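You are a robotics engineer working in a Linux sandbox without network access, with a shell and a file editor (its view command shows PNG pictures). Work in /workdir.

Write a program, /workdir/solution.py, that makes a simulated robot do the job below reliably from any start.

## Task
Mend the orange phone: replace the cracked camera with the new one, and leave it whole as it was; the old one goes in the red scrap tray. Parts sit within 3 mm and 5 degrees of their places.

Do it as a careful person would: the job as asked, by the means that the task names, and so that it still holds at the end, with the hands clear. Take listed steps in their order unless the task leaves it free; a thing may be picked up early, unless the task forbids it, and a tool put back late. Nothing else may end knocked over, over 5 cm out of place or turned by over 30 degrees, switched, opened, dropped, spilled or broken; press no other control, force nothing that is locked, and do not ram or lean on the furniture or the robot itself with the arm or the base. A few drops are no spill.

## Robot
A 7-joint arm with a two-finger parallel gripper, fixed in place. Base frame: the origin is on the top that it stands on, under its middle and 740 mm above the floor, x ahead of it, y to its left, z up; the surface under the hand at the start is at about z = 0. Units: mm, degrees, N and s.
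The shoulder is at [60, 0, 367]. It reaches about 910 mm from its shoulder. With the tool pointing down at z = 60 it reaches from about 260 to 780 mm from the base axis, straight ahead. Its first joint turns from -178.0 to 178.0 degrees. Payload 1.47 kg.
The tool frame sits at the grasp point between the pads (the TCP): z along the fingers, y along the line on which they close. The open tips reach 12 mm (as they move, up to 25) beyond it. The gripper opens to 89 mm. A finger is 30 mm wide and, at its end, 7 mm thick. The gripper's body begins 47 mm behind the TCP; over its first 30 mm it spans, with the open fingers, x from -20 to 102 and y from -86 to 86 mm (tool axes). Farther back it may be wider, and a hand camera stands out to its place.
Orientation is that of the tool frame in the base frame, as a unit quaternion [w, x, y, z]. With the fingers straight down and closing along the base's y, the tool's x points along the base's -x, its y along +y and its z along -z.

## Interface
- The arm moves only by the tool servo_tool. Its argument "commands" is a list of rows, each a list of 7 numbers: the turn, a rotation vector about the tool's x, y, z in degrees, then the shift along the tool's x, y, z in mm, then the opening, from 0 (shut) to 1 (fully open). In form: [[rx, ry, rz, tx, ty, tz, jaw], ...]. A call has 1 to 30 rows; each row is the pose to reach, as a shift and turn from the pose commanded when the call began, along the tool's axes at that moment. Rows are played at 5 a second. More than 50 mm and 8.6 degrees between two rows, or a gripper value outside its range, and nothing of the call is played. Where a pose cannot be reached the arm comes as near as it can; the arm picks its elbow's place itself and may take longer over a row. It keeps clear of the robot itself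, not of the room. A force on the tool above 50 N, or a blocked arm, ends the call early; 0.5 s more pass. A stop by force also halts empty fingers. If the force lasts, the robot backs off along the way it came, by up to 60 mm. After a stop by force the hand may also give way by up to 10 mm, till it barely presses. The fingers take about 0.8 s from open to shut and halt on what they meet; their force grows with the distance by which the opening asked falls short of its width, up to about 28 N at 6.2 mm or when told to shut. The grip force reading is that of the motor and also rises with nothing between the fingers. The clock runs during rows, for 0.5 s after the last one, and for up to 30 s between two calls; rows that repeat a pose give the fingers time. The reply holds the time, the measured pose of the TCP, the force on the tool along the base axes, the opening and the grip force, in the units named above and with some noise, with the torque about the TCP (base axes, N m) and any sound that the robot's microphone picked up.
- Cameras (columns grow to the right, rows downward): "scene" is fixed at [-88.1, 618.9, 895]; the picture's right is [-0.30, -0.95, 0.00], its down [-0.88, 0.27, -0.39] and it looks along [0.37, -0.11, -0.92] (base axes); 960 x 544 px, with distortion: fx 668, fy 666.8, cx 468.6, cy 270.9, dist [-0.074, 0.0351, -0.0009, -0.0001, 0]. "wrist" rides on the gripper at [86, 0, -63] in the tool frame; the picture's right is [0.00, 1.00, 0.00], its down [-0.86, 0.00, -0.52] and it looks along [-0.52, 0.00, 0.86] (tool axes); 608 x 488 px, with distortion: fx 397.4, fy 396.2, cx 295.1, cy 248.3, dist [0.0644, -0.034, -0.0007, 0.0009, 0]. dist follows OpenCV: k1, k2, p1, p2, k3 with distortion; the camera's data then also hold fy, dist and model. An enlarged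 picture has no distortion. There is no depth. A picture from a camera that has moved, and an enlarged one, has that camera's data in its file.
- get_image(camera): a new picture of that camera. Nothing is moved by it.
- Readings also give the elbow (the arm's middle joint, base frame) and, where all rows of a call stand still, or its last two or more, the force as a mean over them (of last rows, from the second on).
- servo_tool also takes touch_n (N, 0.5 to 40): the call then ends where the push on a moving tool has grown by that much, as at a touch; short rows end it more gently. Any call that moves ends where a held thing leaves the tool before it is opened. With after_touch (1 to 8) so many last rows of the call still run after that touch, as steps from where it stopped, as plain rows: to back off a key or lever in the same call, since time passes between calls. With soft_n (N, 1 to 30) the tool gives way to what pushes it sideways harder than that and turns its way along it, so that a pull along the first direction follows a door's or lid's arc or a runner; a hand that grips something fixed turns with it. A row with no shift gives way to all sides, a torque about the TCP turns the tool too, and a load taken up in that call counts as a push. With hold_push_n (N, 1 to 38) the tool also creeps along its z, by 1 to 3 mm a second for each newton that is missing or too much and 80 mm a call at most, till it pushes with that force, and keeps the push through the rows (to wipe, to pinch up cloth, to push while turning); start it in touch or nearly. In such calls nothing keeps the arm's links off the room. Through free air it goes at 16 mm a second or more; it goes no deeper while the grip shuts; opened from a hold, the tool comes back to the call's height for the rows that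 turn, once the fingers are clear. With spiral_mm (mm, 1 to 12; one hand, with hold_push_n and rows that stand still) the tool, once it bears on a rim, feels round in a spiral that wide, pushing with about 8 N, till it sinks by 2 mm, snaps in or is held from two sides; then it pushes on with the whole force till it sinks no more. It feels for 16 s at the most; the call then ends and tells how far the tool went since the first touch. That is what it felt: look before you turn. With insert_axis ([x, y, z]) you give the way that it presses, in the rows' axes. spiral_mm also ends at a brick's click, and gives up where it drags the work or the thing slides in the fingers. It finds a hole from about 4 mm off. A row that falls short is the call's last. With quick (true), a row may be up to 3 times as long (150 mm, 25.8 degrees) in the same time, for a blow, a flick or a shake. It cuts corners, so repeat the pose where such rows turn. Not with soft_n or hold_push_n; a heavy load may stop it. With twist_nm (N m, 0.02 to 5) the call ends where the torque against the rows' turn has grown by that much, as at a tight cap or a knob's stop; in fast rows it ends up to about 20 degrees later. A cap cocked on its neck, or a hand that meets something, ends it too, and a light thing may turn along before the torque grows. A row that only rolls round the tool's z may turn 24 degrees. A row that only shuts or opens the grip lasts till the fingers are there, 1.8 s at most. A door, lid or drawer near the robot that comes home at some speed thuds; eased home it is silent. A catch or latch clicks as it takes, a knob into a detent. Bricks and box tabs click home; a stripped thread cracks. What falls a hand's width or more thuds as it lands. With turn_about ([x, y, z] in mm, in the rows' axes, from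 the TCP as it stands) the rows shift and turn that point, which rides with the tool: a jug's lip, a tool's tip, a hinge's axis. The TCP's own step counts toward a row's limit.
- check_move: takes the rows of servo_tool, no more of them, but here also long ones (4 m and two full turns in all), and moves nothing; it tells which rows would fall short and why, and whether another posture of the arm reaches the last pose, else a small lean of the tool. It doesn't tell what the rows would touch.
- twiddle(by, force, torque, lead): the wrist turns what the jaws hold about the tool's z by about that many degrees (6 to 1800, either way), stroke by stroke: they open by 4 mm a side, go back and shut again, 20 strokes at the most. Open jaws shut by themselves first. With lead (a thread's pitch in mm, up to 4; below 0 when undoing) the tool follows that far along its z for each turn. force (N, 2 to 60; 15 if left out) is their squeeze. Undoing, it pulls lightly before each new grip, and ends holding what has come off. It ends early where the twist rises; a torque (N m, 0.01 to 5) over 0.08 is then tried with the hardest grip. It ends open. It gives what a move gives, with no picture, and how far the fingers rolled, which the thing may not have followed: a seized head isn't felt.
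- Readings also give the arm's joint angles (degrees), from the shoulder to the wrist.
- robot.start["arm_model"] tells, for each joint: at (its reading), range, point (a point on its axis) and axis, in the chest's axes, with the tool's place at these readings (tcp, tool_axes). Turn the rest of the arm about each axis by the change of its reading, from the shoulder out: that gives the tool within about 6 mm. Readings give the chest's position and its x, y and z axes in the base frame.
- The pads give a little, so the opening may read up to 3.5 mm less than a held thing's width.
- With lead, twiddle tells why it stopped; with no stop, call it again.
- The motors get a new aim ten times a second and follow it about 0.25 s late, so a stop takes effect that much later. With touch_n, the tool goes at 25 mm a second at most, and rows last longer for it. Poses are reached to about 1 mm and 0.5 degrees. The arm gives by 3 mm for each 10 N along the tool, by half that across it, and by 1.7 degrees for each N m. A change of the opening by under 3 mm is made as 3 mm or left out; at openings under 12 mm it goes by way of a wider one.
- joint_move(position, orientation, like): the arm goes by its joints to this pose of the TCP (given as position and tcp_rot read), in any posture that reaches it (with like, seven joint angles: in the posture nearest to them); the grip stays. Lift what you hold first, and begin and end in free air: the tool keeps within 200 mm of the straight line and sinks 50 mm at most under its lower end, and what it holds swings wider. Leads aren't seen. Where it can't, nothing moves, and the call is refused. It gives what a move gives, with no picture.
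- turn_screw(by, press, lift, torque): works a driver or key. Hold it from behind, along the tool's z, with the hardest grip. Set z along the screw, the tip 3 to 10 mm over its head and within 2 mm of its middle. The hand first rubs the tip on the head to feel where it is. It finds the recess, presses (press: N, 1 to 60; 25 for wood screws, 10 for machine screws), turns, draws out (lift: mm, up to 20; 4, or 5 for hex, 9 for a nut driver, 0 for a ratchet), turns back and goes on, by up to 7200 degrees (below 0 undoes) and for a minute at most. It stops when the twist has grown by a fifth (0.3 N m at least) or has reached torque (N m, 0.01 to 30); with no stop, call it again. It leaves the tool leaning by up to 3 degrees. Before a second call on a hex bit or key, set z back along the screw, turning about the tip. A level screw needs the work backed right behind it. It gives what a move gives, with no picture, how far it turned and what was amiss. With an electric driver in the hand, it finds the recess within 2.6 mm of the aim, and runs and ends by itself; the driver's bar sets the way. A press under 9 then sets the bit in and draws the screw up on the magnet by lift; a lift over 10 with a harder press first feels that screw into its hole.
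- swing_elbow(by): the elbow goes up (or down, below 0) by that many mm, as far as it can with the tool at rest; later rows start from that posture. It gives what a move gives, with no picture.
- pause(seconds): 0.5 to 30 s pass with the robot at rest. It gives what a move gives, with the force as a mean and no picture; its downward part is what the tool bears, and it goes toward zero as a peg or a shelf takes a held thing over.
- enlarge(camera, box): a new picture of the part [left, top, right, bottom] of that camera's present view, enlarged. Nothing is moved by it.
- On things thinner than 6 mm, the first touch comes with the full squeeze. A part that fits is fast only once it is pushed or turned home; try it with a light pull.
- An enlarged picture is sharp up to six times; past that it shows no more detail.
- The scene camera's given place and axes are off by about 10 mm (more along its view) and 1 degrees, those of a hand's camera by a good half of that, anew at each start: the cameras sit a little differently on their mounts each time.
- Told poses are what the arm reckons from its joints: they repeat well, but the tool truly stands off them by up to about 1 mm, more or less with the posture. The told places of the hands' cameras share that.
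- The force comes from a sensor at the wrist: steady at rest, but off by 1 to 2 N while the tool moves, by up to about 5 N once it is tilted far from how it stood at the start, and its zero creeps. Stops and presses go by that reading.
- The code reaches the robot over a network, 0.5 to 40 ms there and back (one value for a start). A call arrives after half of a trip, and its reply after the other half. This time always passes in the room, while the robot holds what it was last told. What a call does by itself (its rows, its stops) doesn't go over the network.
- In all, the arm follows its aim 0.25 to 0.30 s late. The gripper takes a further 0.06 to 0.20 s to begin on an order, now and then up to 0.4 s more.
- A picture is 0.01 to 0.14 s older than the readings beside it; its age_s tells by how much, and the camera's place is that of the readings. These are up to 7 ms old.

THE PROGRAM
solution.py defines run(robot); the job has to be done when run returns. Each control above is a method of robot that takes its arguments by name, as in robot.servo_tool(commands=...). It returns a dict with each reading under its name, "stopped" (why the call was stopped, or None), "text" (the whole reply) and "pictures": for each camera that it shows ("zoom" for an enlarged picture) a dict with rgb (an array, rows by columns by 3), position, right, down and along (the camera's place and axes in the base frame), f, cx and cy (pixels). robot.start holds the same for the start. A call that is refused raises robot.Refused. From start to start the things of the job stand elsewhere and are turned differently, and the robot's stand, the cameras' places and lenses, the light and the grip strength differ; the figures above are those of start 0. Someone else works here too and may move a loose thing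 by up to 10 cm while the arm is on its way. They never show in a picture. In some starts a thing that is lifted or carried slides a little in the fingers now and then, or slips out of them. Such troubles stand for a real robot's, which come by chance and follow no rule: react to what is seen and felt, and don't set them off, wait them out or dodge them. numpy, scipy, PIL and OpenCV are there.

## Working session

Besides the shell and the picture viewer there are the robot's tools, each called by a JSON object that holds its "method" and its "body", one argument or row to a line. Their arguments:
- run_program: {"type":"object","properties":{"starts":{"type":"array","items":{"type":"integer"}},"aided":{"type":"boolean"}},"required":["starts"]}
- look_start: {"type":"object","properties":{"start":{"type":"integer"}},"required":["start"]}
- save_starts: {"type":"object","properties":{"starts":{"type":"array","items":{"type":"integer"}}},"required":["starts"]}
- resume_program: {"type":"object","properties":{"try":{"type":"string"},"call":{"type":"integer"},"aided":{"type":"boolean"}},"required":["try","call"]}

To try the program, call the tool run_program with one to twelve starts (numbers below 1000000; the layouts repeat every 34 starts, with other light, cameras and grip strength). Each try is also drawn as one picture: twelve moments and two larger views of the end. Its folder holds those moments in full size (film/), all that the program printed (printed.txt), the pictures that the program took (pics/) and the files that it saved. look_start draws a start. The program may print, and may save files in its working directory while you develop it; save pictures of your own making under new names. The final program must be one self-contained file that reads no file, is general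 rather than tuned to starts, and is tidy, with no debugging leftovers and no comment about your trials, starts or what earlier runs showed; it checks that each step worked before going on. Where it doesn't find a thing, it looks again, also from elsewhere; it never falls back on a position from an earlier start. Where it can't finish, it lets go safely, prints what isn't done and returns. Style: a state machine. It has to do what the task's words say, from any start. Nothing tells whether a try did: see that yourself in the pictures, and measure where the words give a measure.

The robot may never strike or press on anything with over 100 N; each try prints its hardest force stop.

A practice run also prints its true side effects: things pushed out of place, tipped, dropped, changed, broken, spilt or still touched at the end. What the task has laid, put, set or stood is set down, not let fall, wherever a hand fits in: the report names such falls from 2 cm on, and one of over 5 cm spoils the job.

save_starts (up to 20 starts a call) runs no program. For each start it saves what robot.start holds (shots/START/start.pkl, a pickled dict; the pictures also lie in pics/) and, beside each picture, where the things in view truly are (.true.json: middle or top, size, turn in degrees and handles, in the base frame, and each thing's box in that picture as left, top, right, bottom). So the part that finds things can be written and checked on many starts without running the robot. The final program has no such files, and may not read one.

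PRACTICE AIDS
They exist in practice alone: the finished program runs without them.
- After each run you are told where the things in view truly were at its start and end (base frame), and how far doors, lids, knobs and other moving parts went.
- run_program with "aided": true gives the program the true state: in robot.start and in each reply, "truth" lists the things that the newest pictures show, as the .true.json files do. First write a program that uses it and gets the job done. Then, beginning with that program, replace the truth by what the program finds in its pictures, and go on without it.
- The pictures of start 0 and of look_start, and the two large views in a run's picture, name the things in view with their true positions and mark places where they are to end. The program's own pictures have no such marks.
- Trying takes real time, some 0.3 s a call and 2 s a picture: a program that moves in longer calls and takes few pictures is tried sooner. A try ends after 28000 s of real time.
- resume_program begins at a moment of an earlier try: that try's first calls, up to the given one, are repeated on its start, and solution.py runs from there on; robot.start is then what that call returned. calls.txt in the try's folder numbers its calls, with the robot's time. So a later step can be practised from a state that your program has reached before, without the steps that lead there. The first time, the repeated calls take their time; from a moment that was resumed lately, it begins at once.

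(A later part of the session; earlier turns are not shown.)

```bash
cd /workdir; cat dev/job.py
```

```text
# ---------------------------------------------------------------- the parts

def is_white(image):
    return (image.min(axis=-1) > 90) & (np.ptp(image, axis=-1) < 0.3 * image.max(axis=-1))


def is_grey(image):
    return np.ptp(image, axis=-1) < 0.4 * image.max(axis=-1) + 12


def shows_crack(view, pose):
    """Whether light lines cross the dark ring of a camera's lens."""
    ring = [(*(3.2 * direction(angle)), 0) for angle in range(0, 360, 3)]
    corners = [(a, b, 0) for a in (-5.2, 5.2) for b in (-5.2, 5.2)]
    lens, frame = (view.sample(view.project(apply(pose, places))[None])[0, :, 0] for places in (ring, corners))
    return np.mean(lens > 0.6 * np.median(frame)) > 0.03


@dataclass(eq=False)
class Part:
    """A part of the phone. Its frame is that of its shape, with x toward the phone's camera end."""

    name: str
    shape: Shape
    colour: Callable
    length: float
    width: float
    thickness: float
    seat: np.ndarray
    tool_height: float          # of the TCP over the part's top
    entry: float                # how far above its seat the part is still free
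    slack: tuple                # how it may have shifted and turned in the fingers
    heading: float = 180.0
    pad_offset: float = 0.0     # where the part lies along the tool's x
    play: float = 9.0           # how much wider than the part the fingers open
    loose_tool_height: float = None
    squeeze: float = 0.0        # the opening asked in a grip: a soft part is not squeezed flat
    attitude: str = "up"        # for a camera also down, leaning or standing
    seated: bool = True
    astray: bool = False        # it left the fingers and may lie in the way
    place: np.ndarray = None
    attempts: int = 0

    @property
    def is_camera(self):
        return self.shape is CAMERA

    @property
    def is_flat(self):
        return self.attitude in ("up", "down")

    @property
    def seat_gap(self):
        """A part that rests higher than this over its seat has caught on a rim."""
        return 2.2 + self.entry / 10

    @property
    def face(self):
        return CAMERA_BACK if self.attitude == "down" else self.shape

    def grasp(self, turn=0.0, offset=None):
        """The tool's pose on the part."""
        x, y = -(self.pad_offset if offset is None else offset) * direction(self.heading + turn)
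        height = self.tool_height if self.seated or self.loose_tool_height is None else self.loose_tool_height
        return hand_pose(x, y, height, self.heading + turn)

    def corners(self):
        return np.array(list(product((-0.5, 0.5), (-0.5, 0.5), (0, -1)))) * (self.length, self.width, self.thickness)

    def block(self):
        return Block(flat(*self.place[:3, 3], yaw_of(self.place)), self.length, self.width)


def camera_part(name, seated):
    return Part(name, CAMERA, is_gold, 12.8, 12.8, 4.4, flat(48, 15, 30.7), 21.7, 6, (1, 3, 0.3, 1, 0.01, 2),
                heading=90, pad_offset=-6, play=5, seated=seated)


def phone_layers():
    """What covers the camera, from the outside in."""
    return [
        Part("bumper case", CASE, is_orange, 124.6, 61.6, 11.0, flat(0, 0, CASE_HEIGHT), 11.7, 13,
             (4, 1, 2, 0.01, 2, 2), loose_tool_height=12.7, squeeze=44),
        Part("rear shell", SHELL, is_white, 121, 58, 9.9, flat(0, 0, 34.1), 14.3, 13, (4, 1, 2, 0.01, 2, 2)),
        Part("top shield", SHIELD, is_grey, 37.7, 54, 8.6, flat(36.7, 0, 33.0), 17.5, 11, (4, 1, 1.5, 0.01, 2, 2)),
        Part("lens bracket", BRACKET, is_grey, 14, 48, 5.6, flat(48, 0, 32.2), 19.5, 8, (3, 1, 0.7, 0.01, 1.5, 2)),
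    ]


# ---------------------------------------------------------------- the job

BATTERY_HEIGHT, CARRY_HEIGHT, TRAVEL_HEIGHT, SAFE_HEIGHT = 30.5, 41.0, 90.0, 370.0
TIP_GAP = 0.8           # between the fingertips and what a camera lies on
FLIP_OFFSET = -11.0     # a camera that is to be tipped over is held at the fingers' corner
HOVER = 22.0            # the last look at a part is taken from this far above its grasp
MOST_ATTEMPTS = 14
PHONE_GOLD = [Block(flat(14, 0, 30.5), 9, 50), Block(flat(26.3, -12.7, 31), 9.5, 13.5),
              Block(flat(47.5, 15, 26.6), 5, 11)]      # battery label, SIM reader, contact in the socket


class Repair:
    """The state machine. Each state is a method that returns the next one, or None at the end."""

    def __init__(self, robot):
        self.robot = robot
        self.hand = Hand(robot)
        self.eyes = Eyes(self.hand)
        self.bench = None
        self.layers = phone_layers()
        self.old, self.new = camera_part("cracked camera", True), camera_part("new camera", False)
        self.part = self.new    # the part being worked on
        self.hold = None        # its pose in the tool frame while it is gripped
        self.measured = self.new_ready = self.scrapped = False
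        self.setups = 0
        self.trouble = None

    def run(self):
        state = self.find_phone
        while state is not None:
            try:
                state = state()
            except (Trouble, self.robot.Refused) as trouble:
                self.trouble = trouble
                state = self.recover

    # ------------------------------------------------------------ states: getting one's bearings

    def find_phone(self):
        hand = self.hand
        self.setups += 1
        if self.setups > 4:
            return self.give_up
        hand.frame = np.eye(4)
        hand.rise(SAFE_HEIGHT, 40)
        room = Grid((-900, -900), (900, 900), 3.0)
        for swing in (0, 35, -70, -35, 140):
            if swing:
                hand.travel(flat(0, 0, 0, swing) @ hand.pose)
            picture = self.robot.get_image(camera="scene")["pictures"]["scene"]
            phone = spot_phone(View(picture, camera_pose(picture)), room)
            if phone is None:
                phone = spot_phone(self.eyes.look(), room)
            if phone is not None:
                hand.frame = flat(*phone[:2, 3], 0, yaw_of(phone))
                return self.measure_jig
        raise Trouble("the phone does not show")

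    def measure_jig(self):
        hand, eyes = self.hand, self.eyes
        hand.unwind(hand_pose(-60, -20, SAFE_HEIGHT))
        grid = Grid.around((-40, 0), 170, 2.0)
        eyes.gains = eyes.gains * BENCH_COLOUR / bench_colour(*eyes.look().plan(grid, 0))
        phone = spot_phone(eyes.look(), grid)
        if phone is None:
            raise Trouble("the phone is not where it seemed to be")
        hand.frame = hand.frame @ flat(*phone[:2, 3], 0, yaw_of(phone))
        views = []
        for stop in ((0, 60, 160), (0, -60, 160), (5, 0, 125), (0, 0, 130, 135), (0, 0, 130, 90), (0, 0, 140, 50)):
            hand.travel(hand_pose(*stop))
            hand.rest(1)
            views.append(eyes.look())
        error, jig, share = calibrate(views)
        if share < 0.5:
            raise Trouble("the jig's screws could not be measured")
        eyes.error, hand.frame = eyes.error @ error, hand.frame @ jig
        self.measured = True
        return self.choose_step

    # ------------------------------------------------------------ states: what comes next

    def choose_step(self):
        self.part, state = self.next_step()
        self.part.attempts += 1
        if self.part.attempts > MOST_ATTEMPTS:
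            return self.give_up
        self.survey()
        return state

    def next_step(self):
        if not self.new_ready:
            return self.new, self.check_new_camera
        if self.old.seated:
            for part in self.layers + [self.old]:
                if part.seated:
                    return part, self.pull_off
                if part.astray:
                    return part, self.fetch
        if not self.scrapped:
            return self.old, self.fetch
        for part in [self.new] + self.layers[::-1]:
            if not part.seated:
                return part, self.fetch
        return self.layers[0], self.final_check

    def deliver(self):
        """Where the part in the hand goes."""
        part = self.part
        if part is self.old:
            return self.scrap if self.bench.tray is not None else self.lay_aside
        if part.attitude == "down" and abs(self.hold[0, 3] - FLIP_OFFSET) < 3:
            return self.stand_on_edge
        return self.seat if self.scrapped and self.is_held_square() else self.lay_aside

    def recover(self):
        """Sets down what the hand still holds and takes the hand up."""
        hand = self.hand
        hand.unload()
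        if self.hold is not None:
            if self.holding() and not self.part.seated:
                try:
                    self.lay_aside()
                except (Trouble, self.robot.Refused):
                    if self.holding():
                        hand.touch_down(hand.height, 3, 2)
            if self.hold is not None:
                self.release()
                self.part.astray = True
        hand.shift((0, 0, max(TRAVEL_HEIGHT - hand.height, 10)), 15)
        return self.choose_step if self.measured else self.find_phone

    def give_up(self):
        missing = [] if self.scrapped else ["the cracked camera is not in the scrap tray"]
        missing += [f"the {part.name} is not fitted" for part in [self.new] + self.layers[::-1] if not part.seated]
        print(f"Not done: {'; '.join(missing) or 'the last check'}. The last trouble: {self.trouble}.")
        self.hand.shift((0, 0, max(200 - self.hand.height, 0)))
        return None

    # ------------------------------------------------------------ states: taking a part

    def check_new_camera(self):
        self.locate()
        self.new_ready = self.new.attitude == "up"
        return self.choose_step if self.new_ready else self.pick_up

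    def pull_off(self):
        part, hand = self.part, self.hand
        hand.sounds = ""
        self.grip(part.seat, part.grasp(), part.width + part.play)
        self.measure_hold(part.slack[:3] + (0.01, 0.01, 2))
        part.seat = self.eyes.tool @ self.hold
        hand.shift((0, 0, CARRY_HEIGHT + part.thickness - part.seat[2, 3]), 2)
        part.seated = not (self.holding() or hand.heard("pop"))
        if not self.holding():
            raise Trouble(f"the {part.name} slipped")
        return self.deliver

    def fetch(self):
        self.locate()
        if self.part is self.old and self.bench.in_tray(self.old.place[:3, 3]):
            self.scrapped = True
            return self.choose_step
        return self.pick_up

    def pick_up(self):
        part = self.part
        grasp, opening = self.plan_grasp()
        self.grip(part.place, grasp, opening)
        self.hand.shift((0, 0, 8), 2)
        if not self.holding():
            raise Trouble(f"the {part.name} slipped")
        return self.deliver

    # ------------------------------------------------------------ states: putting a part somewhere

    def lay_aside(self):
        part = self.part
        if part.attitude == "standing":
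            stances = [(0, 55), (30, 55), (-30, 55)]
        else:
            heading = yaw_of(flat(0, 0, 0) @ inverse(self.hold)) if not part.is_camera else part.heading
            stances = [(heading, 0), (heading + 180, 0)]
        spots = self.free_spots()
        goal = self.first_clear((self.resting_pose(spot, *stance) for stance in stances for spot in spots), 6)
        if goal is None:
            raise Trouble(f"there is no room for the {part.name}")
        self.set_down(goal)
        return self.choose_step

    def scrap(self):
        tray = self.bench.tray
        spots = apply(tray, [(x, y, -TRAY_DEPTH) for x, y in ((-8, 0), (-8, 15), (-8, -15), (8, 0))])
        outward = self.hand.bearing(tray) - yaw_of(self.hand.frame)
        stances = [(heading, 0) for heading in (90, 135, 180, 45)] + [(outward, lean) for lean in (12, 22, 32, 42)]
        goal = self.first_clear((self.resting_pose(spot, *stance) for stance in stances for spot in spots), 5)
        if goal is None:
            raise Trouble("the scrap tray is out of reach")
        self.carry_over(goal)
        seen = find_tray([self.eyes.look()], Grid.around(tray[:2, 3], 130, 1.5))
        if seen is None:
            raise Trouble("the scrap tray has moved")
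        if np.linalg.norm(seen[:2, 3] - tray[:2, 3]) > 8:
            self.bench.tray = seen
            return self.scrap
        self.set_down(goal)
        return self.choose_step

    def stand_on_edge(self):
        """The first half of turning the camera over, on top of the phone, where the hand can lie almost level."""
        part, hand = self.part, self.hand
        poses = (self.resting_pose((x, 0, self.phone_top()), heading, lean)
                 for heading in (0, -20, 15) for lean in (80, 76) for x in (-20, -5))
        goal = self.first_clear(poses, 2, over=PHONE.pose[:3, 3])
        if goal is None:
            raise Trouble("there is no room to turn the new camera over")
        self.set_down(goal)
        part.attitude = "standing"
        hand.rise(TRAVEL_HEIGHT + 30)
        hand.go(hand_pose(*hand.pose[:3, 3], yaw_of(goal)))
        self.straighten()
        self.grip(part.place, part.grasp(offset=FLIP_OFFSET), part.width + 8)
        return self.lay_aside

    def seat(self):
        part, hand = self.part, self.hand
        self.carry_over(part.seat @ inverse(self.hold))
        if self.is_squashed():
            self.let_spring_back()
        for twist in (0, 0.6, -0.6):
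            self.measure_hold(part.slack)
            if not self.is_held_square():
                return self.lay_aside
            if self.insert(part.seat @ flat(0, 0, 0, twist) @ inverse(self.hold)):
                self.press()
                self.release()
                return self.check_seat if hand.snapped() else self.press_from_above
            self.carry_over(part.seat @ inverse(self.hold))
        raise Trouble(f"the {part.name} does not go in")

    def press_from_above(self):
        part, hand = self.part, self.hand
        hand.set_opening(0)
        hand.go(part.seat @ hand_pose(0, 0, tip_depth(0) + 8, part.heading), 10)
        if hand.touch_down(8 + 2) and hand.height < part.seat[2, 3] + tip_depth(0) + part.seat_gap + 1:
            self.press()
        hand.shift((0, 0, 20), 5)
        return self.check_seat

    def check_seat(self):
        part = self.part
        self.hand.opening = min(part.width + 30, OPEN)
        self.approach(moved(part.seat @ part.grasp(), (0, 0, HOVER)))
        pose, share = self.refit(part.seat, part.slack)
        part.seated = share > 0.5 and self.is_at_seat(pose)
        if not part.seated:
            part.place = pose
            raise Trouble(f"the {part.name} does not sit right")
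        if part.length > 30:
            self.follow_phone(pose)
        return self.choose_step

    def final_check(self):
        case = self.layers[0]
        self.part = self.old
        self.locate()
        self.scrapped = self.bench.in_tray(self.old.place[:3, 3])
        self.part = case
        self.look_from(0, 0, 160)
< truncated lines 360-489 >
... part over a spot and the lowest point of both at the spot's level."""
        pose = hand_pose(0, 0, 0, heading, lean)
        corners = apply(pose @ self.hold, self.part.corners())
        tips = apply(pose, [(x, 0, tip_depth(self.hand.width)) for x in (-15, 15)])
        return moved(pose, np.subtract(spot, (*corners.mean(axis=0)[:2], min(corners[:, 2].min(), tips[:, 2].min()))))

    def carry_over(self, goal):
        """Carries the part, just high enough to clear the phone, until it is above a pose."""
        heading = yaw_of(goal)
        level = self.resting_pose((0, 0, CARRY_HEIGHT + 11 * self.is_squashed()), heading, 0)[2, 3]
        leaning = tilt_of(goal) < 172
        above = placed(goal, (*goal[:2, 3], max(level + 5 * leaning, goal[2, 3] + 10)))
        self.approach(hand_pose(*above[:3, 3], heading) if leaning else above, level, 20)
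        if leaning:
            self.hand.go(above, 10)
        if not self.holding():
            raise Trouble(f"the {self.part.name} was lost on the way")

    def set_down(self, goal):
        hand = self.hand
        if np.linalg.norm(hand.pose[:2, 3] - goal[:2, 3]) > 3 or np.linalg.norm(hand.offset_to(goal)[:3]) > 3:
            self.carry_over(goal)
        met = hand.touch_down(hand.height - goal[2, 3] - 6, 6, 3) or hand.touch_down(11, 3)
        if not (met and self.holding()):
            raise Trouble(f"the {self.part.name} did not come to rest")
        if hand.height > goal[2, 3] + 4.5:
            self.bench.bumps.append(Block(flat(*goal[:2, 3], TRAY_HEIGHT), self.part.length, self.part.width))
            raise Trouble(f"something lies under the {self.part.name}")
        self.release()
        self.part.astray = False

    # ------------------------------------------------------------ finding room

    def phone_top(self):
        return max([BATTERY_HEIGHT] + [part.seat[2, 3] for part in self.layers[:2] if part.seated])

    def support(self, place):
        if Block(PHONE.pose, 121, 58).beside(place) < 0:
            return self.phone_top()
        return SCREW_HEIGHT if JIG.beside(place) < 0 else self.bench.level(place)

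    def loose_blocks(self):
        return [part.block() for part in self.layers + [self.old, self.new]
                if part is not self.part and not part.seated and part.place is not None]

    def clearance(self, poses, opening, over=None):
        """The hand's room at these poses; what lies under the place "over" bears the part and is not in the way."""
        blocks = [block for block in self.loose_blocks() + [PHONE] if over is None or block.beside(over) > 0]
        return self.bench.clearance(poses, opening, blocks)

    def first_clear(self, poses, room, over=None):
        opening = max(self.hand.width, self.part.width) + self.part.play
        for pose in poses:
            if self.hand.reaches(pose) and self.clearance([pose], opening, over)[0] > room:
                return pose
        return None

    def free_spots(self):
        """Places where the part would lie level with room round it, the best first."""
        part, bench = self.part, self.bench
        spots = Grid((-220, -230), (110, 260), 5.0).points(0).reshape(-1, 3)
        under = spots[:, None] + patch(part.length, part.width)
        margin = 26 if part.is_camera else 11
        on_mat, on_table = bench.room(bench.mat, under) > margin, bench.room(bench.table, under) > margin
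        bare = morph(bench.table | bench.mat, cv2.MORPH_CLOSE, 9, bench.grid)
        free = bench.room(bare, spots[:, None] + patch(30, part.width + 24)) > 5
        for block in bench.blocks(self.loose_blocks()):
            free &= block.beside(under).min(axis=1) > (26 if block.half.max() < 7 else margin + 4)
        spots[:, 2] = MAT_HEIGHT * on_mat
        cost = np.linalg.norm(spots - (-10, 0, 0), axis=1) + 150 * on_table
        return [spots[k] for k in np.argsort(cost) if free[k] and (on_mat[k] or on_table[k])]

    def plan_grasp(self):
        """The grasp on a loose part that is nearest to the wanted one and leaves the fingers room, and its opening."""
        part = self.part
        wanted = FLIP_OFFSET if part.attitude in ("down", "standing") else part.pad_offset
        sides = (0, 90, 180, 270) if part.is_camera and part.is_flat else (0, 180)
        offsets = [wanted, *np.linspace(-1, 1, 13) * (8 + 0.4 * part.length)]
        over = part.place[:3, 3] if part.place[2, 3] > part.thickness + 7 else None
        best, best_cost = None, np.inf
        for skew in (0, 12, -12, 24, -24, 38, -38) if part.is_camera else (0,):
            opening = np.abs(direction(skew)).sum() * part.width + part.play + (1.5 if part.is_flat else 4)
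            options = list(product(sides, offsets))
            poses = [part.place @ part.grasp(side + skew, offset) for side, offset in options]
            for (side, offset), pose, room in zip(options, poses, self.clearance(poses, opening, over)):
                cost = (abs(offset - wanted) / 3 + abs(skew) / 6 + abs(wrap(yaw_of(pose) - part.heading)) / 200
                        + 2 * max(4 - room, 0) + 2 * (side != 0 and not part.is_camera))
                if cost < best_cost and room > 0 and self.hand.reaches(pose):
                    best, best_cost = (side, skew, offset, opening), cost
        if best is None:
            raise Trouble(f"the fingers have no room round the {part.name}")
        side, skew, offset, opening = best
        if part.is_camera:
            part.place, side = part.place @ flat(0, 0, 0, side), 0
        return part.grasp(side + skew, offset), opening

    def approach(self, goal, level=TRAVEL_HEIGHT, step=40.0):
        """Goes to a pose by way of a level; a turn that has no room on the way is made over the jig."""
        hand = self.hand
        above = moved(goal, (0, 0, max(level - goal[2, 3], 0)))
        if self.hold is not None:
            hand.rise(level, 3)
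        if np.linalg.norm(hand.pose[:2, 3] - goal[:2, 3]) > 8 or np.linalg.norm(hand.offset_to(goal)[:3]) > 8:
            hand.rise(level, step / 3)
            if self.bench is not None and self.bench.clearance(hand.route(above, 15), hand.opening, []).min() < 3:
                for pose in (hand.pose, above):
                    hand.travel(placed(pose, (-40, 0, pose[2, 3])), step)
            hand.travel(above, step)
        if np.linalg.norm(hand.offset_to(goal)) > 2:
            hand.go(goal, step / 3)

    def straighten(self):
        if self.hand.is_twisted():
            self.hand.rise(SAFE_HEIGHT - 100, 40)
            self.hand.unwind(hand_pose(-60, -20, SAFE_HEIGHT, 135))

    def overview(self, side):
        self.hand.rise(TRAVEL_HEIGHT)
        self.hand.opening = OPEN
        if abs(wrap(yaw_of(self.hand.pose) - 180)) > 30 or tilt_of(self.hand.pose) < 145:
            self.approach(hand_pose(-30, 0, 200, yaw_of(self.hand.pose)))
            self.straighten()
        self.approach(hand_pose(-20, 85 * side, 340, lean=25))

    def survey(self):
        views = []
        for side in (-1, 1):
            self.overview(side)
            views.append(self.eyes.look())
        if self.bench is None:
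            self.bench = Bench(views)
        else:
            self.bench.update(views)

    # ------------------------------------------------------------ finding a loose part

    def look_from(self, x, y, z):
        """Takes the open hand to a place near this one from which it can look down."""
        offsets = sorted(product(range(-160, 161, 20), repeat=2), key=lambda offset: np.hypot(*offset))
        for pose in (hand_pose(x + dx, y + dy, z) for dx, dy in offsets):
            if self.hand.reaches(pose) and self.bench.clearance([pose], OPEN, [])[0] > 8:
                self.hand.opening = OPEN
                self.approach(pose)
                self.hand.rest(1)
                return
        raise Trouble(f"the {self.part.name} lies out of sight")

    def locate(self):
        """Finds the loose part: where it was last seen, else all over the bench."""
        part = self.part
        inspect = self.inspect_camera if part.is_camera else self.inspect_layer
        guess, part.place = part.place, None
        if guess is not None:
            part.place = inspect(guess)
        for side in (1, -1):
            if part.place is None:
                self.overview(side)
                guesses = self.camera_guesses() if part.is_camera else self.layer_guesses()
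                part.place = next((pose for pose in map(inspect, guesses) if pose is not None), None)
        if part.place is None:
            raise Trouble(f"the {part.name} does not show")

    def layer_guesses(self):
        part, view = self.part, self.eyes.look()
        step = 1.5 if part.length > 100 else 0.9
        yaws = range(0, 360, 4 if part.length > 100 else 6)
        found = []
        for grid, z in ((Grid((-270, -330), (250, 330), step), part.thickness + 1),
                        (Grid((-100, -70), (100, 70), step), part.seat[2, 3] + 4)):
            for guess in search(view, part.shape, grid, z, yaws, 4):
                pose, share = fit([view], part.shape, guess, (9, 9, 9, 6, 6, 9))
                found.append((share * (0.3 + self.colour_share(view, pose)), pose))
        return [pose for _, pose in sorted(found, key=lambda entry: -entry[0])[:4]]

    def colour_share(self, view, pose):
        part = self.part
        strip = patch(2, 0.7 * part.width, x=-0.44 * part.length + 0.02 * part.length * (part.length > 30))
        return share_of(part.colour, view, pose, strip)

    def inspect_layer(self, guess):
        part = self.part
        x, y, z = guess[:3, 3]
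        self.look_from(x, y, z + 60 + 0.55 * part.length)
        view = self.eyes.look_at(guess, part.length + 50, part.width + 50)
        yaws = yaw_of(guess) + np.add.outer((0, 180), np.arange(-24, 25, 3)).ravel()
        grid = Grid.around((x, y), part.shape.radius + 30, 0.5 + part.length / 250)
        best, best_share = None, 0.62
        for pose in search(view, part.shape, grid, z, yaws) + [guess]:
            for reach in (5, 2):
                pose, share = fit([view], part.shape, pose, (5, 5, 3, 2, 2, 5), reach)
            if share > best_share and self.colour_share(view, pose) > 0.5:
                best, best_share = pose, share
        if best is not None and tilt_of(best) < 4:
            level = self.bench.level(best[:3, 3]) + part.thickness
            if abs(level - best[2, 3]) < 4:
                best = flat(*view.slide_to(best[:3, 3], level), yaw_of(best))
        return best

    def gold_patches(self, view, grid, z, gap):
        """Patches of gold of a camera's size, other than the phone's own gold and the other camera."""
        image, valid = view.plan(grid, z)
        gold = is_gold(cv2.GaussianBlur(image, (0, 0), 0.9)) & valid
        other = self.old if self.part is self.new else self.new
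        place = other.seat if other.seated else other.place
        for block in PHONE_GOLD + ([] if place is None else [Block(place, 16, 16)]):
            gold &= block.beside(view.slide_to(grid.points(z), block.pose[2, 3])) > 0
        return [places for places in blobs(morph(gold, cv2.MORPH_CLOSE, gap, grid), grid, 14)
                if 7 < np.ptp(places, axis=0).max() < 26]

    def camera_guesses(self):
        grid = Grid((-280, -300), (260, 320), 0.7)
        found = []
        for view in self.eyes.quarters():
            for places in self.gold_patches(view, grid, 4, 8):
                place = np.r_[places.mean(axis=0), 4]
                if self.bench.read(self.bench.tall_gap, place) < 4:
                    continue
                for block, top in ((PHONE, self.phone_top()), (JIG, SCREW_HEIGHT)):
                    if block.beside(view.slide_to(place, top + 3)) < 0:
                        place = view.slide_to(place, top + 3)
                        break
                found.append((min(len(places) * grid.step ** 2, 120), place))
        guesses = []
        for _, place in sorted(found, key=lambda entry: -entry[0]):
            if all(np.linalg.norm(place - guess[:3, 3]) > 12 for guess in guesses):
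                guesses.append(flat(*place))
        return guesses[:5]

    def inspect_camera(self, guess):
        """The pose of the wanted camera if it lies near the guess; notes its attitude."""
        part = self.part
        x, y, z = guess[:3, 3]
        views, sights = [], []
        for side in (-1, 1):
            self.look_from(x + 20, y + 45 * side, z + 150)
            view = self.eyes.look_at(guess, 56, 56)
            patches = self.gold_patches(view, Grid.around((x, y), 28, 0.25), z, 4)
            if not patches:
                return None
            centre, sides, angle = cv2.minAreaRect(patches[0].astype(np.float32))
            views.append(view)
            sights.append((np.r_[centre, z], angle + 90 * (sides[0] < sides[1]), max(sides)))
        levels = np.arange(2.0, 46.0, 0.5)
        misses = [np.linalg.norm(views[0].slide_to(sights[0][0], level) - views[1].slide_to(sights[1][0], level))
                  for level in levels]
        z = levels[np.argmin(misses)]
        middle = np.mean([view.slide_to(sight[0], z) for view, sight in zip(views, sights)], axis=0)
        for part.attitude in ("up", "down"):
            pose = self.fit_flat_camera(views, middle)
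            if pose is not None:
                cracked = all(shows_crack(view, pose) for view in views)
                return pose if part.attitude == "down" or cracked == (part is self.old) else None
        if min(misses) > 5 or min(sight[2] for sight in sights) < 9:
            return None
        propped = any(block.beside(middle) < 10 for block in self.bench.blocks(self.loose_blocks()))
        part.attitude = "leaning" if propped else "standing"
        along = np.degrees(np.angle(sum(np.exp(2j * np.radians(sight[1])) for sight in sights))) / 2
        floor = self.bench.level(middle) if z < SCREW_HEIGHT + 2 else self.support(middle)
        return flat(*middle[:2], floor + part.thickness, along)

    def fit_flat_camera(self, views, middle):
        part = self.part
        top = self.support(middle) + part.thickness
        rim = [(a, b, 0) for a in (-5.4, 5.4) for b in (-5.4, 5.4)]
        for level in (top, middle[2]):
            pose = search(views[0], part.face, Grid.around(middle, 15, 0.25), level, range(0, 90, 5), 1)[0]
            pose, share = fit(views, part.face, pose, (3, 3, 3, 1.5, 1.5, 9), 2)
            blank = np.mean([share_of(is_gold, view, pose, patch(6, 6)) for view in views])
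            framed = np.mean([share_of(is_gold, view, pose, rim) for view in views])
            faced = blank > 0.8 if part.attitude == "down" else blank < 0.3
            if share > 0.7 and framed > 0.7 and tilt_of(pose) < 4 and faced:
                known = abs(top - pose[2, 3]) < 1.5 and PHONE.beside(middle) > 0
                return flat(*pose[:2, 3], top if known else pose[2, 3], yaw_of(pose))
        return None


def run(robot):
    Repair(robot).run()
```

```bash
cd /workdir; sed -n 355,495p dev/job.py
```

```text
        self.part = self.old
        self.locate()
        self.scrapped = self.bench.in_tray(self.old.place[:3, 3])
        self.part = case
        self.look_from(0, 0, 160)
        pose, share = self.refit(case.seat, case.slack)
        if share < 0.5 or not self.is_at_seat(pose):
            raise Trouble(f"the {case.name} does not sit right")
        return None if self.scrapped else self.choose_step

    # ------------------------------------------------------------ handling a part

    def holding(self):
        """The fingers' width tells, save with a squashed part, which has to be seen."""
        part, hand = self.part, self.hand
        if self.hold is None or hand.opening != part.squeeze:
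            return False
        if not self.is_squashed():
            return hand.width > 3.5
        view = self.eyes.look()
        top = view.tool @ flat(27, 0, self.hold[2, 3])
        beside = np.vstack([patch(14, 1, y=side * (hand.width / 2 + 3)) for side in (-1, 1)])
        between = patch(14, hand.width - 6)
        return share_of(part.colour, view, top, between) > 0.8 and share_of(part.colour, view, top, beside) < 0.3

    def is_squashed(self):
        return self.part.squeeze > 0 and self.hand.width < self.part.width - 4

    def let_spring_back(self):
        """The rubber case takes its shape again close above the phone; it is lowered slowly while it does."""
        part, hand = self.part, self.hand
        depth = tip_depth(hand.width)
        hand.go(moved(part.seat @ inverse(self.hold), (0, 0, part.entry + 2)), 1)
        hand.close(part.squeeze)
        self.hold = moved(self.hold, (0, 0, tip_depth(hand.width) - depth))
        if self.is_squashed():
            raise Trouble(f"the {part.name} has lost its shape")

    def is_held_square(self):
        """Whether the part lies in the fingers so that they fit into the phone with it."""
        part = self.part
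        off = inverse(part.grasp()) @ inverse(self.hold)
        along, deep = (3, 1.3) if part.is_camera else (6, 5)
        return (part.attitude == "up" and abs(off[0, 3]) < along and abs(off[2, 3]) < deep
                and np.linalg.norm(turn_of(off)) < 6)

    def is_at_seat(self, pose):
        off = apply(inverse(self.part.seat) @ pose, self.part.corners()) - self.part.corners()
        return np.abs(off[:, :2]).max() < 3.5 and np.abs(off[:, 2]).max() < 2.2

    def follow_phone(self, pose):
        """The phone has some play in its jig: moves the outer parts' seats along with the part just fitted."""
        before = self.part.seat
        drift = flat(*pose[:2, 3], 0, yaw_of(pose)) @ inverse(flat(*before[:2, 3], 0, yaw_of(before)))
        for part in self.layers[:self.layers.index(self.part) + 1]:
            part.seat = drift @ part.seat

    def refit(self, guess, slack, reach=4.0):
        """Takes a close look at the part; gives its pose and the share of its edges that were found."""
        part = self.part
        self.hand.rest(1)
        view = self.eyes.look_at(guess, part.length + 24, part.width + 24)
        best, best_share = guess, 0.0
        for slide in (0, -4, 4, -8, 8):
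            pose, share = fit([view], part.face, moved(guess, slide * view.tool[:3, 0]), slack, reach)
            if share > best_share:
                best, best_share = pose, share
            if share > 0.75:
                break
        return best, best_share

    def measure_hold(self, slack):
        pose, share = self.refit(self.hand.pose @ self.hold, slack)
        hold = inverse(self.eyes.tool) @ pose
        if share < 0.5 or not self.holding():
            raise Trouble(f"the {self.part.name} does not show in the fingers")
        self.hold = hold

    def grip(self, place, grasp, opening):
        part, hand = self.part, self.hand
        hand.opening = opening
        self.approach(moved(place @ grasp, (0, 0, HOVER)))
        if part.is_flat:
            place, share = self.refit(place, (4, 4, 0.01, 0.01, 0.01, 4))
            if share < 0.5:
                raise Trouble(f"the {part.name} is not where it was")
        goal = place @ grasp
        hand.go(moved(goal, (0, 0, part.thickness + 5 if part.is_flat else 16)), 10)
        if hand.sink(moved(goal, (0, 0, -5 * part.is_camera)), 3):
            early = hand.height + TIP_GAP - goal[2, 3]
            if early > 3.5:
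                raise Trouble(f"a finger met something beside the {part.name}")
            if early < 1.2:
                hand.shift((0, 0, TIP_GAP))
                if part.is_camera and early > (-1.2 if JIG.beside(place[:3, 3]) < 15 else -3):
                    place = moved(place, (0, 0, early))
        hand.close(part.squeeze)
        self.hold = inverse(hand.pose) @ place
        if not self.holding() or hand.width > max(part.width + 2.5, 19):
            raise Trouble(f"the fingers missed the {part.name}")

    def insert(self, home):
        """Lowers the part into its place, feeling round for it if need be; true if it is ready to be pressed home."""
        hand = self.hand
        hand.go(moved(home, (0, 0, self.part.entry + 2)), 5)
        hand.settle(moved(home, (0, 0, self.part.entry + 2)), 0.3, 4)
        hand.sounds = ""
        hand.sink(moved(home, (0, 0, -2)))
        if hand.height > home[2, 3] + self.part.seat_gap and self.holding():
            hand.rest(3, hold_push_n=6, spiral_mm=3)
            hand.unload()
        if not self.holding():
            raise Trouble(f"the {self.part.name} slipped")
        return hand.height < home[2, 3] + self.part.seat_gap

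    def press(self):
        for force in (8, 14, 20, 26, 32, 38):
            if self.hand.snapped():
                break
            self.hand.rest(5, hold_push_n=force, soft_n=2)
        self.hand.unload()

    def release(self):
        part, hand = self.part, self.hand
        pose = hand.pose @ self.hold
        middle = apply(pose, part.corners()).mean(axis=0)
        top = self.support(middle) + part.thickness
        if PHONE.beside(middle) < 0:
            top = min(top, pose[2, 3])
        part.place, self.hold = flat(*middle[:2], top, yaw_of(pose)), None
        hand.set_opening(max(hand.width, part.width) + part.play, 3)
        hand.shift((0, 0, 20), 5)

    def resting_pose(self, spot, heading, lean):
        """The tool's pose with the part over a spot and the lowest point of both at the spot's level."""
        pose = hand_pose(0, 0, 0, heading, lean)
        corners = apply(pose @ self.hold, self.part.corners())
        tips = apply(pose, [(x, 0, tip_depth(self.hand.width)) for x in (-15, 15)])
        return moved(pose, np.subtract(spot, (*corners.mean(axis=0)[:2], min(corners[:, 2].min(), tips[:, 2].min()))))

    def carry_over(self, goal):
```

```bash
cd /workdir; cat dev/core.py dev/hand.py
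```

```text
"""Mends the orange phone: strips it down to the cracked camera, scraps that, fits the new one and closes it up.

All places are in the frame of the phone's jig: x toward the phone's camera end, y to its left, z up from the bench.
"""
from dataclasses import dataclass
from itertools import product
from typing import Callable

import cv2
import numpy as np
from scipy.ndimage import gaussian_filter1d
from scipy.optimize import least_squares
from scipy.spatial.transform import Rotation

OPEN = 88.8
SHOULDER = np.array([60.0, 0.0, 367.0])


# ---------------------------------------------------------------- geometry

def rigid(shift=(0, 0, 0), turn=(0, 0, 0)):
    """A 4 x 4 pose from a shift (mm) and a rotation vector (degrees)."""
    pose = np.eye(4)
    pose[:3, :3] = Rotation.from_rotvec(np.asarray(turn, float), degrees=True).as_matrix()
    pose[:3, 3] = shift
    return pose


def flat(x, y, z, yaw=0.0):
    return rigid((x, y, z), (0, 0, yaw))


def hand_pose(x, y, z, heading=180.0, lean=0.0):
    """Fingers down, hand camera toward heading; lean tips the hand away from its camera."""
    return flat(x, y, z, heading) @ rigid(turn=(0, -lean, 0)) @ rigid(turn=(180, 0, 0))


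def moved(pose, shift):
    return rigid(shift) @ pose


def placed(pose, place):
    return moved(pose, place - pose[:3, 3])


def apply(pose, points):
    return np.asarray(points, float) @ pose[:3, :3].T + pose[:3, 3]


def inverse(pose):
    return np.linalg.inv(pose)


def turn_of(pose):
    return Rotation.from_matrix(pose[:3, :3]).as_rotvec(degrees=True)


def yaw_of(pose):
    return float(np.degrees(np.arctan2(pose[1, 0], pose[0, 0])))


def tilt_of(pose):
    return float(np.degrees(np.arccos(np.clip(pose[2, 2], -1, 1))))


def wrap(angle, period=360.0):
    return (angle + period / 2) % period - period / 2


def direction(angle):
    return np.array([np.cos(np.radians(angle)), np.sin(np.radians(angle))])


def tool_pose(reading):
    w, x, y, z = reading["tcp_rot"]
    pose = rigid(reading["position"])
    pose[:3, :3] = Rotation.from_quat([x, y, z, w]).as_matrix()
    return pose


def camera_pose(picture):
    pose = rigid(picture["position"])
    axes = np.column_stack([picture["right"], picture["down"], picture["along"]])
    pose[:3, :3] = Rotation.from_matrix(axes).as_matrix()
    return pose


def tip_depth(opening):
    """How far the fingertips reach beyond the TCP."""
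    return float(np.interp(opening, [0, 12, 18, 27, 36, 44, 52.8, 61.9, 76.1, 88.8],
                           [24.5, 25.2, 25.3, 25.05, 24.5, 23.7, 22.5, 20.8, 16.8, 12.2]))


# ---------------------------------------------------------------- pictures

class View:
    """One picture with the pose of its camera and, for the hand's camera, of the fingers in front of it."""

    def __init__(self, picture, pose, tool=None, opening=OPEN, gains=(1, 1, 1)):
        self.rgb = np.asarray(picture["rgb"], np.float32) * np.asarray(gains, np.float32)
        self.pose, self.tool, self.opening = pose, tool, opening
        self.focal = np.array([picture["f"], picture.get("fy", picture["f"])], float)
        self.centre = np.array([picture["cx"], picture["cy"]], float)
        self.dist = np.asarray(picture.get("dist", np.zeros(5)), float)
        self.size = np.array(self.rgb.shape[1::-1])

    def project(self, points, pose=None):
        local = apply(inverse(self.pose if pose is None else pose), points)
        depth = np.maximum(local[..., 2], 1e-3)
        x, y = np.clip(local[..., 0] / depth, -1.6, 1.6), np.clip(local[..., 1] / depth, -1.6, 1.6)
        k1, k2, p1, p2, k3 = self.dist
        r2 = np.minimum(x * x + y * y, 2.2)
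        gain = 1 + r2 * (k1 + r2 * (k2 + r2 * k3))
        bent = np.stack([x * gain + 2 * p1 * x * y + p2 * (r2 + 2 * x * x),
                         y * gain + p1 * (r2 + 2 * y * y) + 2 * p2 * x * y], -1)
        return bent * self.focal + self.centre

    def sees(self, points):
        """Which points lie in the picture and not behind a finger."""
        pixels = self.project(points)
        seen = np.all((pixels >= 2) & (pixels <= self.size - 3), -1)
        if self.tool is not None:
            eye = apply(inverse(self.tool), self.pose[:3, 3])
            sight = apply(inverse(self.tool), points) - eye
            for x in (17, 0, -15):
                share = (x - eye[0]) / np.minimum(sight[..., 0], -1e-6)
                rise = tip_depth(self.opening) + 1 - eye[2] - share * sight[..., 2]
                beside = np.abs(eye[1] + share * sight[..., 1]) - self.opening / 2
                seen &= ~((share < 1) & (rise > 0) & (beside > -1.2) & (beside < 11 + 0.8 * rise))
        return seen

    def slide_to(self, points, z):
        """Where the lines of sight through points meet the level z."""
        eye = self.pose[:3, 3]
        return eye + (points - eye) * (z - eye[2]) / (points[..., 2:] - eye[2])

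    def sample(self, pixels):
        pixels = pixels.astype(np.float32)
        return cv2.remap(self.rgb, pixels[..., 0], pixels[..., 1], cv2.INTER_LINEAR, borderMode=cv2.BORDER_REPLICATE)

    def plan(self, grid, z):
        """The picture as seen from straight above on the level z, and where it holds."""
        points = grid.points(z)
        return self.sample(self.project(points)), self.sees(points)


class Grid:
    """A raster over the bench: columns run along x, rows along y."""

    def __init__(self, low, high, step):
        self.low, self.step = np.asarray(low, float), step
        self.shape = tuple(np.ceil((np.asarray(high) - self.low) / step).astype(int)[::-1] + 1)

    @classmethod
    def around(cls, centre, half, step):
        return cls(np.asarray(centre[:2]) - half, np.asarray(centre[:2]) + half, step)

    def points(self, z):
        rows, columns = np.indices(self.shape)
        return np.dstack([self.place(np.dstack([columns, rows])), np.full(self.shape, z)])

    def place(self, cells):
        return self.low + np.asarray(cells, float) * self.step

    def cell(self, places):
        return (np.asarray(places, float)[..., :2] - self.low) / self.step


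# ---------------------------------------------------------------- motion

class Trouble(Exception):
    """A step did not work; the state machine decides what comes next."""


class Hand:
    """Moves the tool. Poses are given in the working frame."""

    def __init__(self, robot):
        self.robot = robot
        self.reading = robot.start
        self.frame = np.eye(4)
        self.opening = OPEN
        self.sounds = ""

    @property
    def pose(self):
        return inverse(self.frame) @ tool_pose(self.reading)

    @property
    def height(self):
        return self.pose[2, 3]

    @property
    def width(self):
        return self.reading["width"]

    @property
    def force(self):
        return np.asarray(self.reading.get("mean force", self.reading["contact_force"])) @ self.frame[:3, :3]

    def heard(self, sound):
        return sound in self.sounds

    def snapped(self):
        """Whether the last sound was that of a part going home."""
        return self.sounds.rfind("snap") > self.sounds.rfind("pop")

    def play(self, steps, **options):
        """Plays rows of (turn, shift) along the tool's axes; tells why they were cut short."""
        jaw = float(np.clip(self.opening / OPEN, 0, 1))
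        rows = [[*map(float, step), jaw] for step in steps]
        self.reading = self.robot.servo_tool(commands=rows, **options)
        self.sounds += str(self.reading.get("heard", ""))
        return self.reading["stopped"]

    def rest(self, rows=2, **options):
        return self.play(np.zeros((rows, 6)), **options)

    def set_opening(self, opening, rows=2):
        self.opening = min(opening, OPEN)
        self.rest(rows)

    def close(self, opening):
        """Closes the fingers and waits until they stand still."""
        self.opening = opening
        for _ in range(6):
            before = self.width
            if not self.rest(2) and abs(self.width - before) < 0.4:
                return

    def offset_to(self, goal):
        offset = inverse(self.pose) @ goal
        return np.r_[turn_of(offset), offset[:3, 3]]

    def move(self, goal, step=40.0, **options):
        """Goes straight to a pose, in as many calls as that takes."""
        while True:
            offset = self.offset_to(goal)
            turn = 7.5 if np.hypot(*offset[:2]) > 2 else 8.2
            count = int(max(1, np.ceil(np.linalg.norm(offset[3:]) / step), np.ceil(np.linalg.norm(offset[:3]) / turn)))
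            shares = np.arange(1, count + 1) / count
            if count > 1:
                shares = np.r_[0.4 / count, shares[:-1], 1 - 0.4 / count, 1]
            stopped = self.play(np.outer(shares[:30], offset), **options)
            if stopped or len(shares) <= 30:
                return stopped

    def shift(self, by, step=40.0, **options):
        return self.move(moved(self.pose, by), step, **options)

    def settle(self, goal, within=0.25, tries=7):
        """Creeps up on a pose until the measured pose agrees with it."""
        for attempt in range(tries):
            offset = self.offset_to(goal)
            if np.hypot(*offset[3:5]) < within and abs(offset[5]) < 2 * within and np.abs(offset[:3]).max() < within:
                return
            if np.linalg.norm(offset[3:]) > 3 or np.linalg.norm(offset[:3]) > 2:
                self.move(goal, 20)
            else:
                self.play([0.65 * offset] * 2)

    def touch_down(self, depth, force=2.5, step=1.0):
        """Sinks by up to depth; true if something was met on the way."""
        down = self.pose[:3, :3].T @ [0, 0, -1]
        while depth > 1e-6:
            count = int(min(30, np.ceil(depth / step)))
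            stretch = min(depth, count * step)
            if self.play([np.r_[0, 0, 0, down * stretch * k / count] for k in range(1, count + 1)], touch_n=force):
                return True
            depth -= stretch
        return False

    def sink(self, goal, force=2.5):
        """Sinks to a pose, steering to stay straight above it; true if something was met on the way."""
        for _ in range(20):
            if self.height < goal[2, 3] + 0.5:
                break
            offset = self.offset_to(moved(goal, (0, 0, max(self.height - goal[2, 3] - 3, 0))))
            offset[:5] *= 0.6
            if self.play(np.outer((0.4, 0.7, 1), offset), touch_n=force):
                return True
        return False

    def unload(self):
        """Lets a push die away, so that the hand does not jump when the grip opens."""
        self.rest(3)
        for _ in range(10):
            if np.abs(self.force).max() < 3.5:
                return
            self.play([np.r_[0, 0, 0, self.force @ self.pose[:3, :3] * (0.17, 0.17, 0.24)]] * 4)

    def bearing(self, pose):
        x, y, _ = apply(self.frame, pose[:3, 3]) - SHOULDER
        return float(np.degrees(np.arctan2(y, x)))

    def wrist_angle(self, pose):
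        """About what the last joint reads with the tool at this pose."""
        return wrap(self.bearing(pose) - yaw_of(self.frame @ pose))

    def reaches(self, pose):
        wrist = apply(self.frame @ pose, (0, 0, -247)) - SHOULDER
        return np.hypot(*wrist[:2]) > 240 and np.linalg.norm(wrist) < 700 and abs(self.wrist_angle(pose)) < 166

    def go(self, goal, step=40.0):
        """A move through free air."""
        stopped = self.move(goal, step)
        if stopped:
            raise Trouble(f"a move was cut short ({stopped})")

    def rise(self, level, step=15.0):
        if self.height < level - 1.5:
            self.go(moved(self.pose, (0, 0, level - self.height)), step)

    def route(self, goal, spacing):
        """Poses on the way to a goal, at most so many degrees apart, turning the way that the wrist allows."""
        start = self.pose
        turn = wrap(self.bearing(goal) - self.bearing(start)) + self.reading["joint angles"][6] - self.wrist_angle(goal)
        turn += wrap(yaw_of(goal) - yaw_of(start) - turn)
        shares = np.linspace(0, 1, int(abs(turn) // spacing) + 2)[1:-1]
        return [placed(flat(0, 0, 0, share * turn) @ start, start[:3, 3] + share * (goal - start)[:3, 3])
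                for share in shares] + [goal]

    def travel(self, goal, step=40.0):
        for pose in self.route(goal, 140):
            self.go(pose, step)

    def is_twisted(self):
        joints = self.reading["joint angles"]
        return max(abs(joints[2]), abs(joints[4]), abs(joints[6] - self.wrist_angle(self.pose))) > 45

    def unwind(self, goal):
        """Goes to a pose high over the bench and takes up the posture with the elbow on top."""
        pose = self.frame @ goal
        x, y, z, w = Rotation.from_matrix(pose[:3, :3]).as_quat()
        self.reading = self.robot.joint_move(position=pose[:3, 3].tolist(), orientation=[w, x, y, z],
                                             like=[self.bearing(goal), 10, 0, 100, 0, 70, self.wrist_angle(goal)])
```

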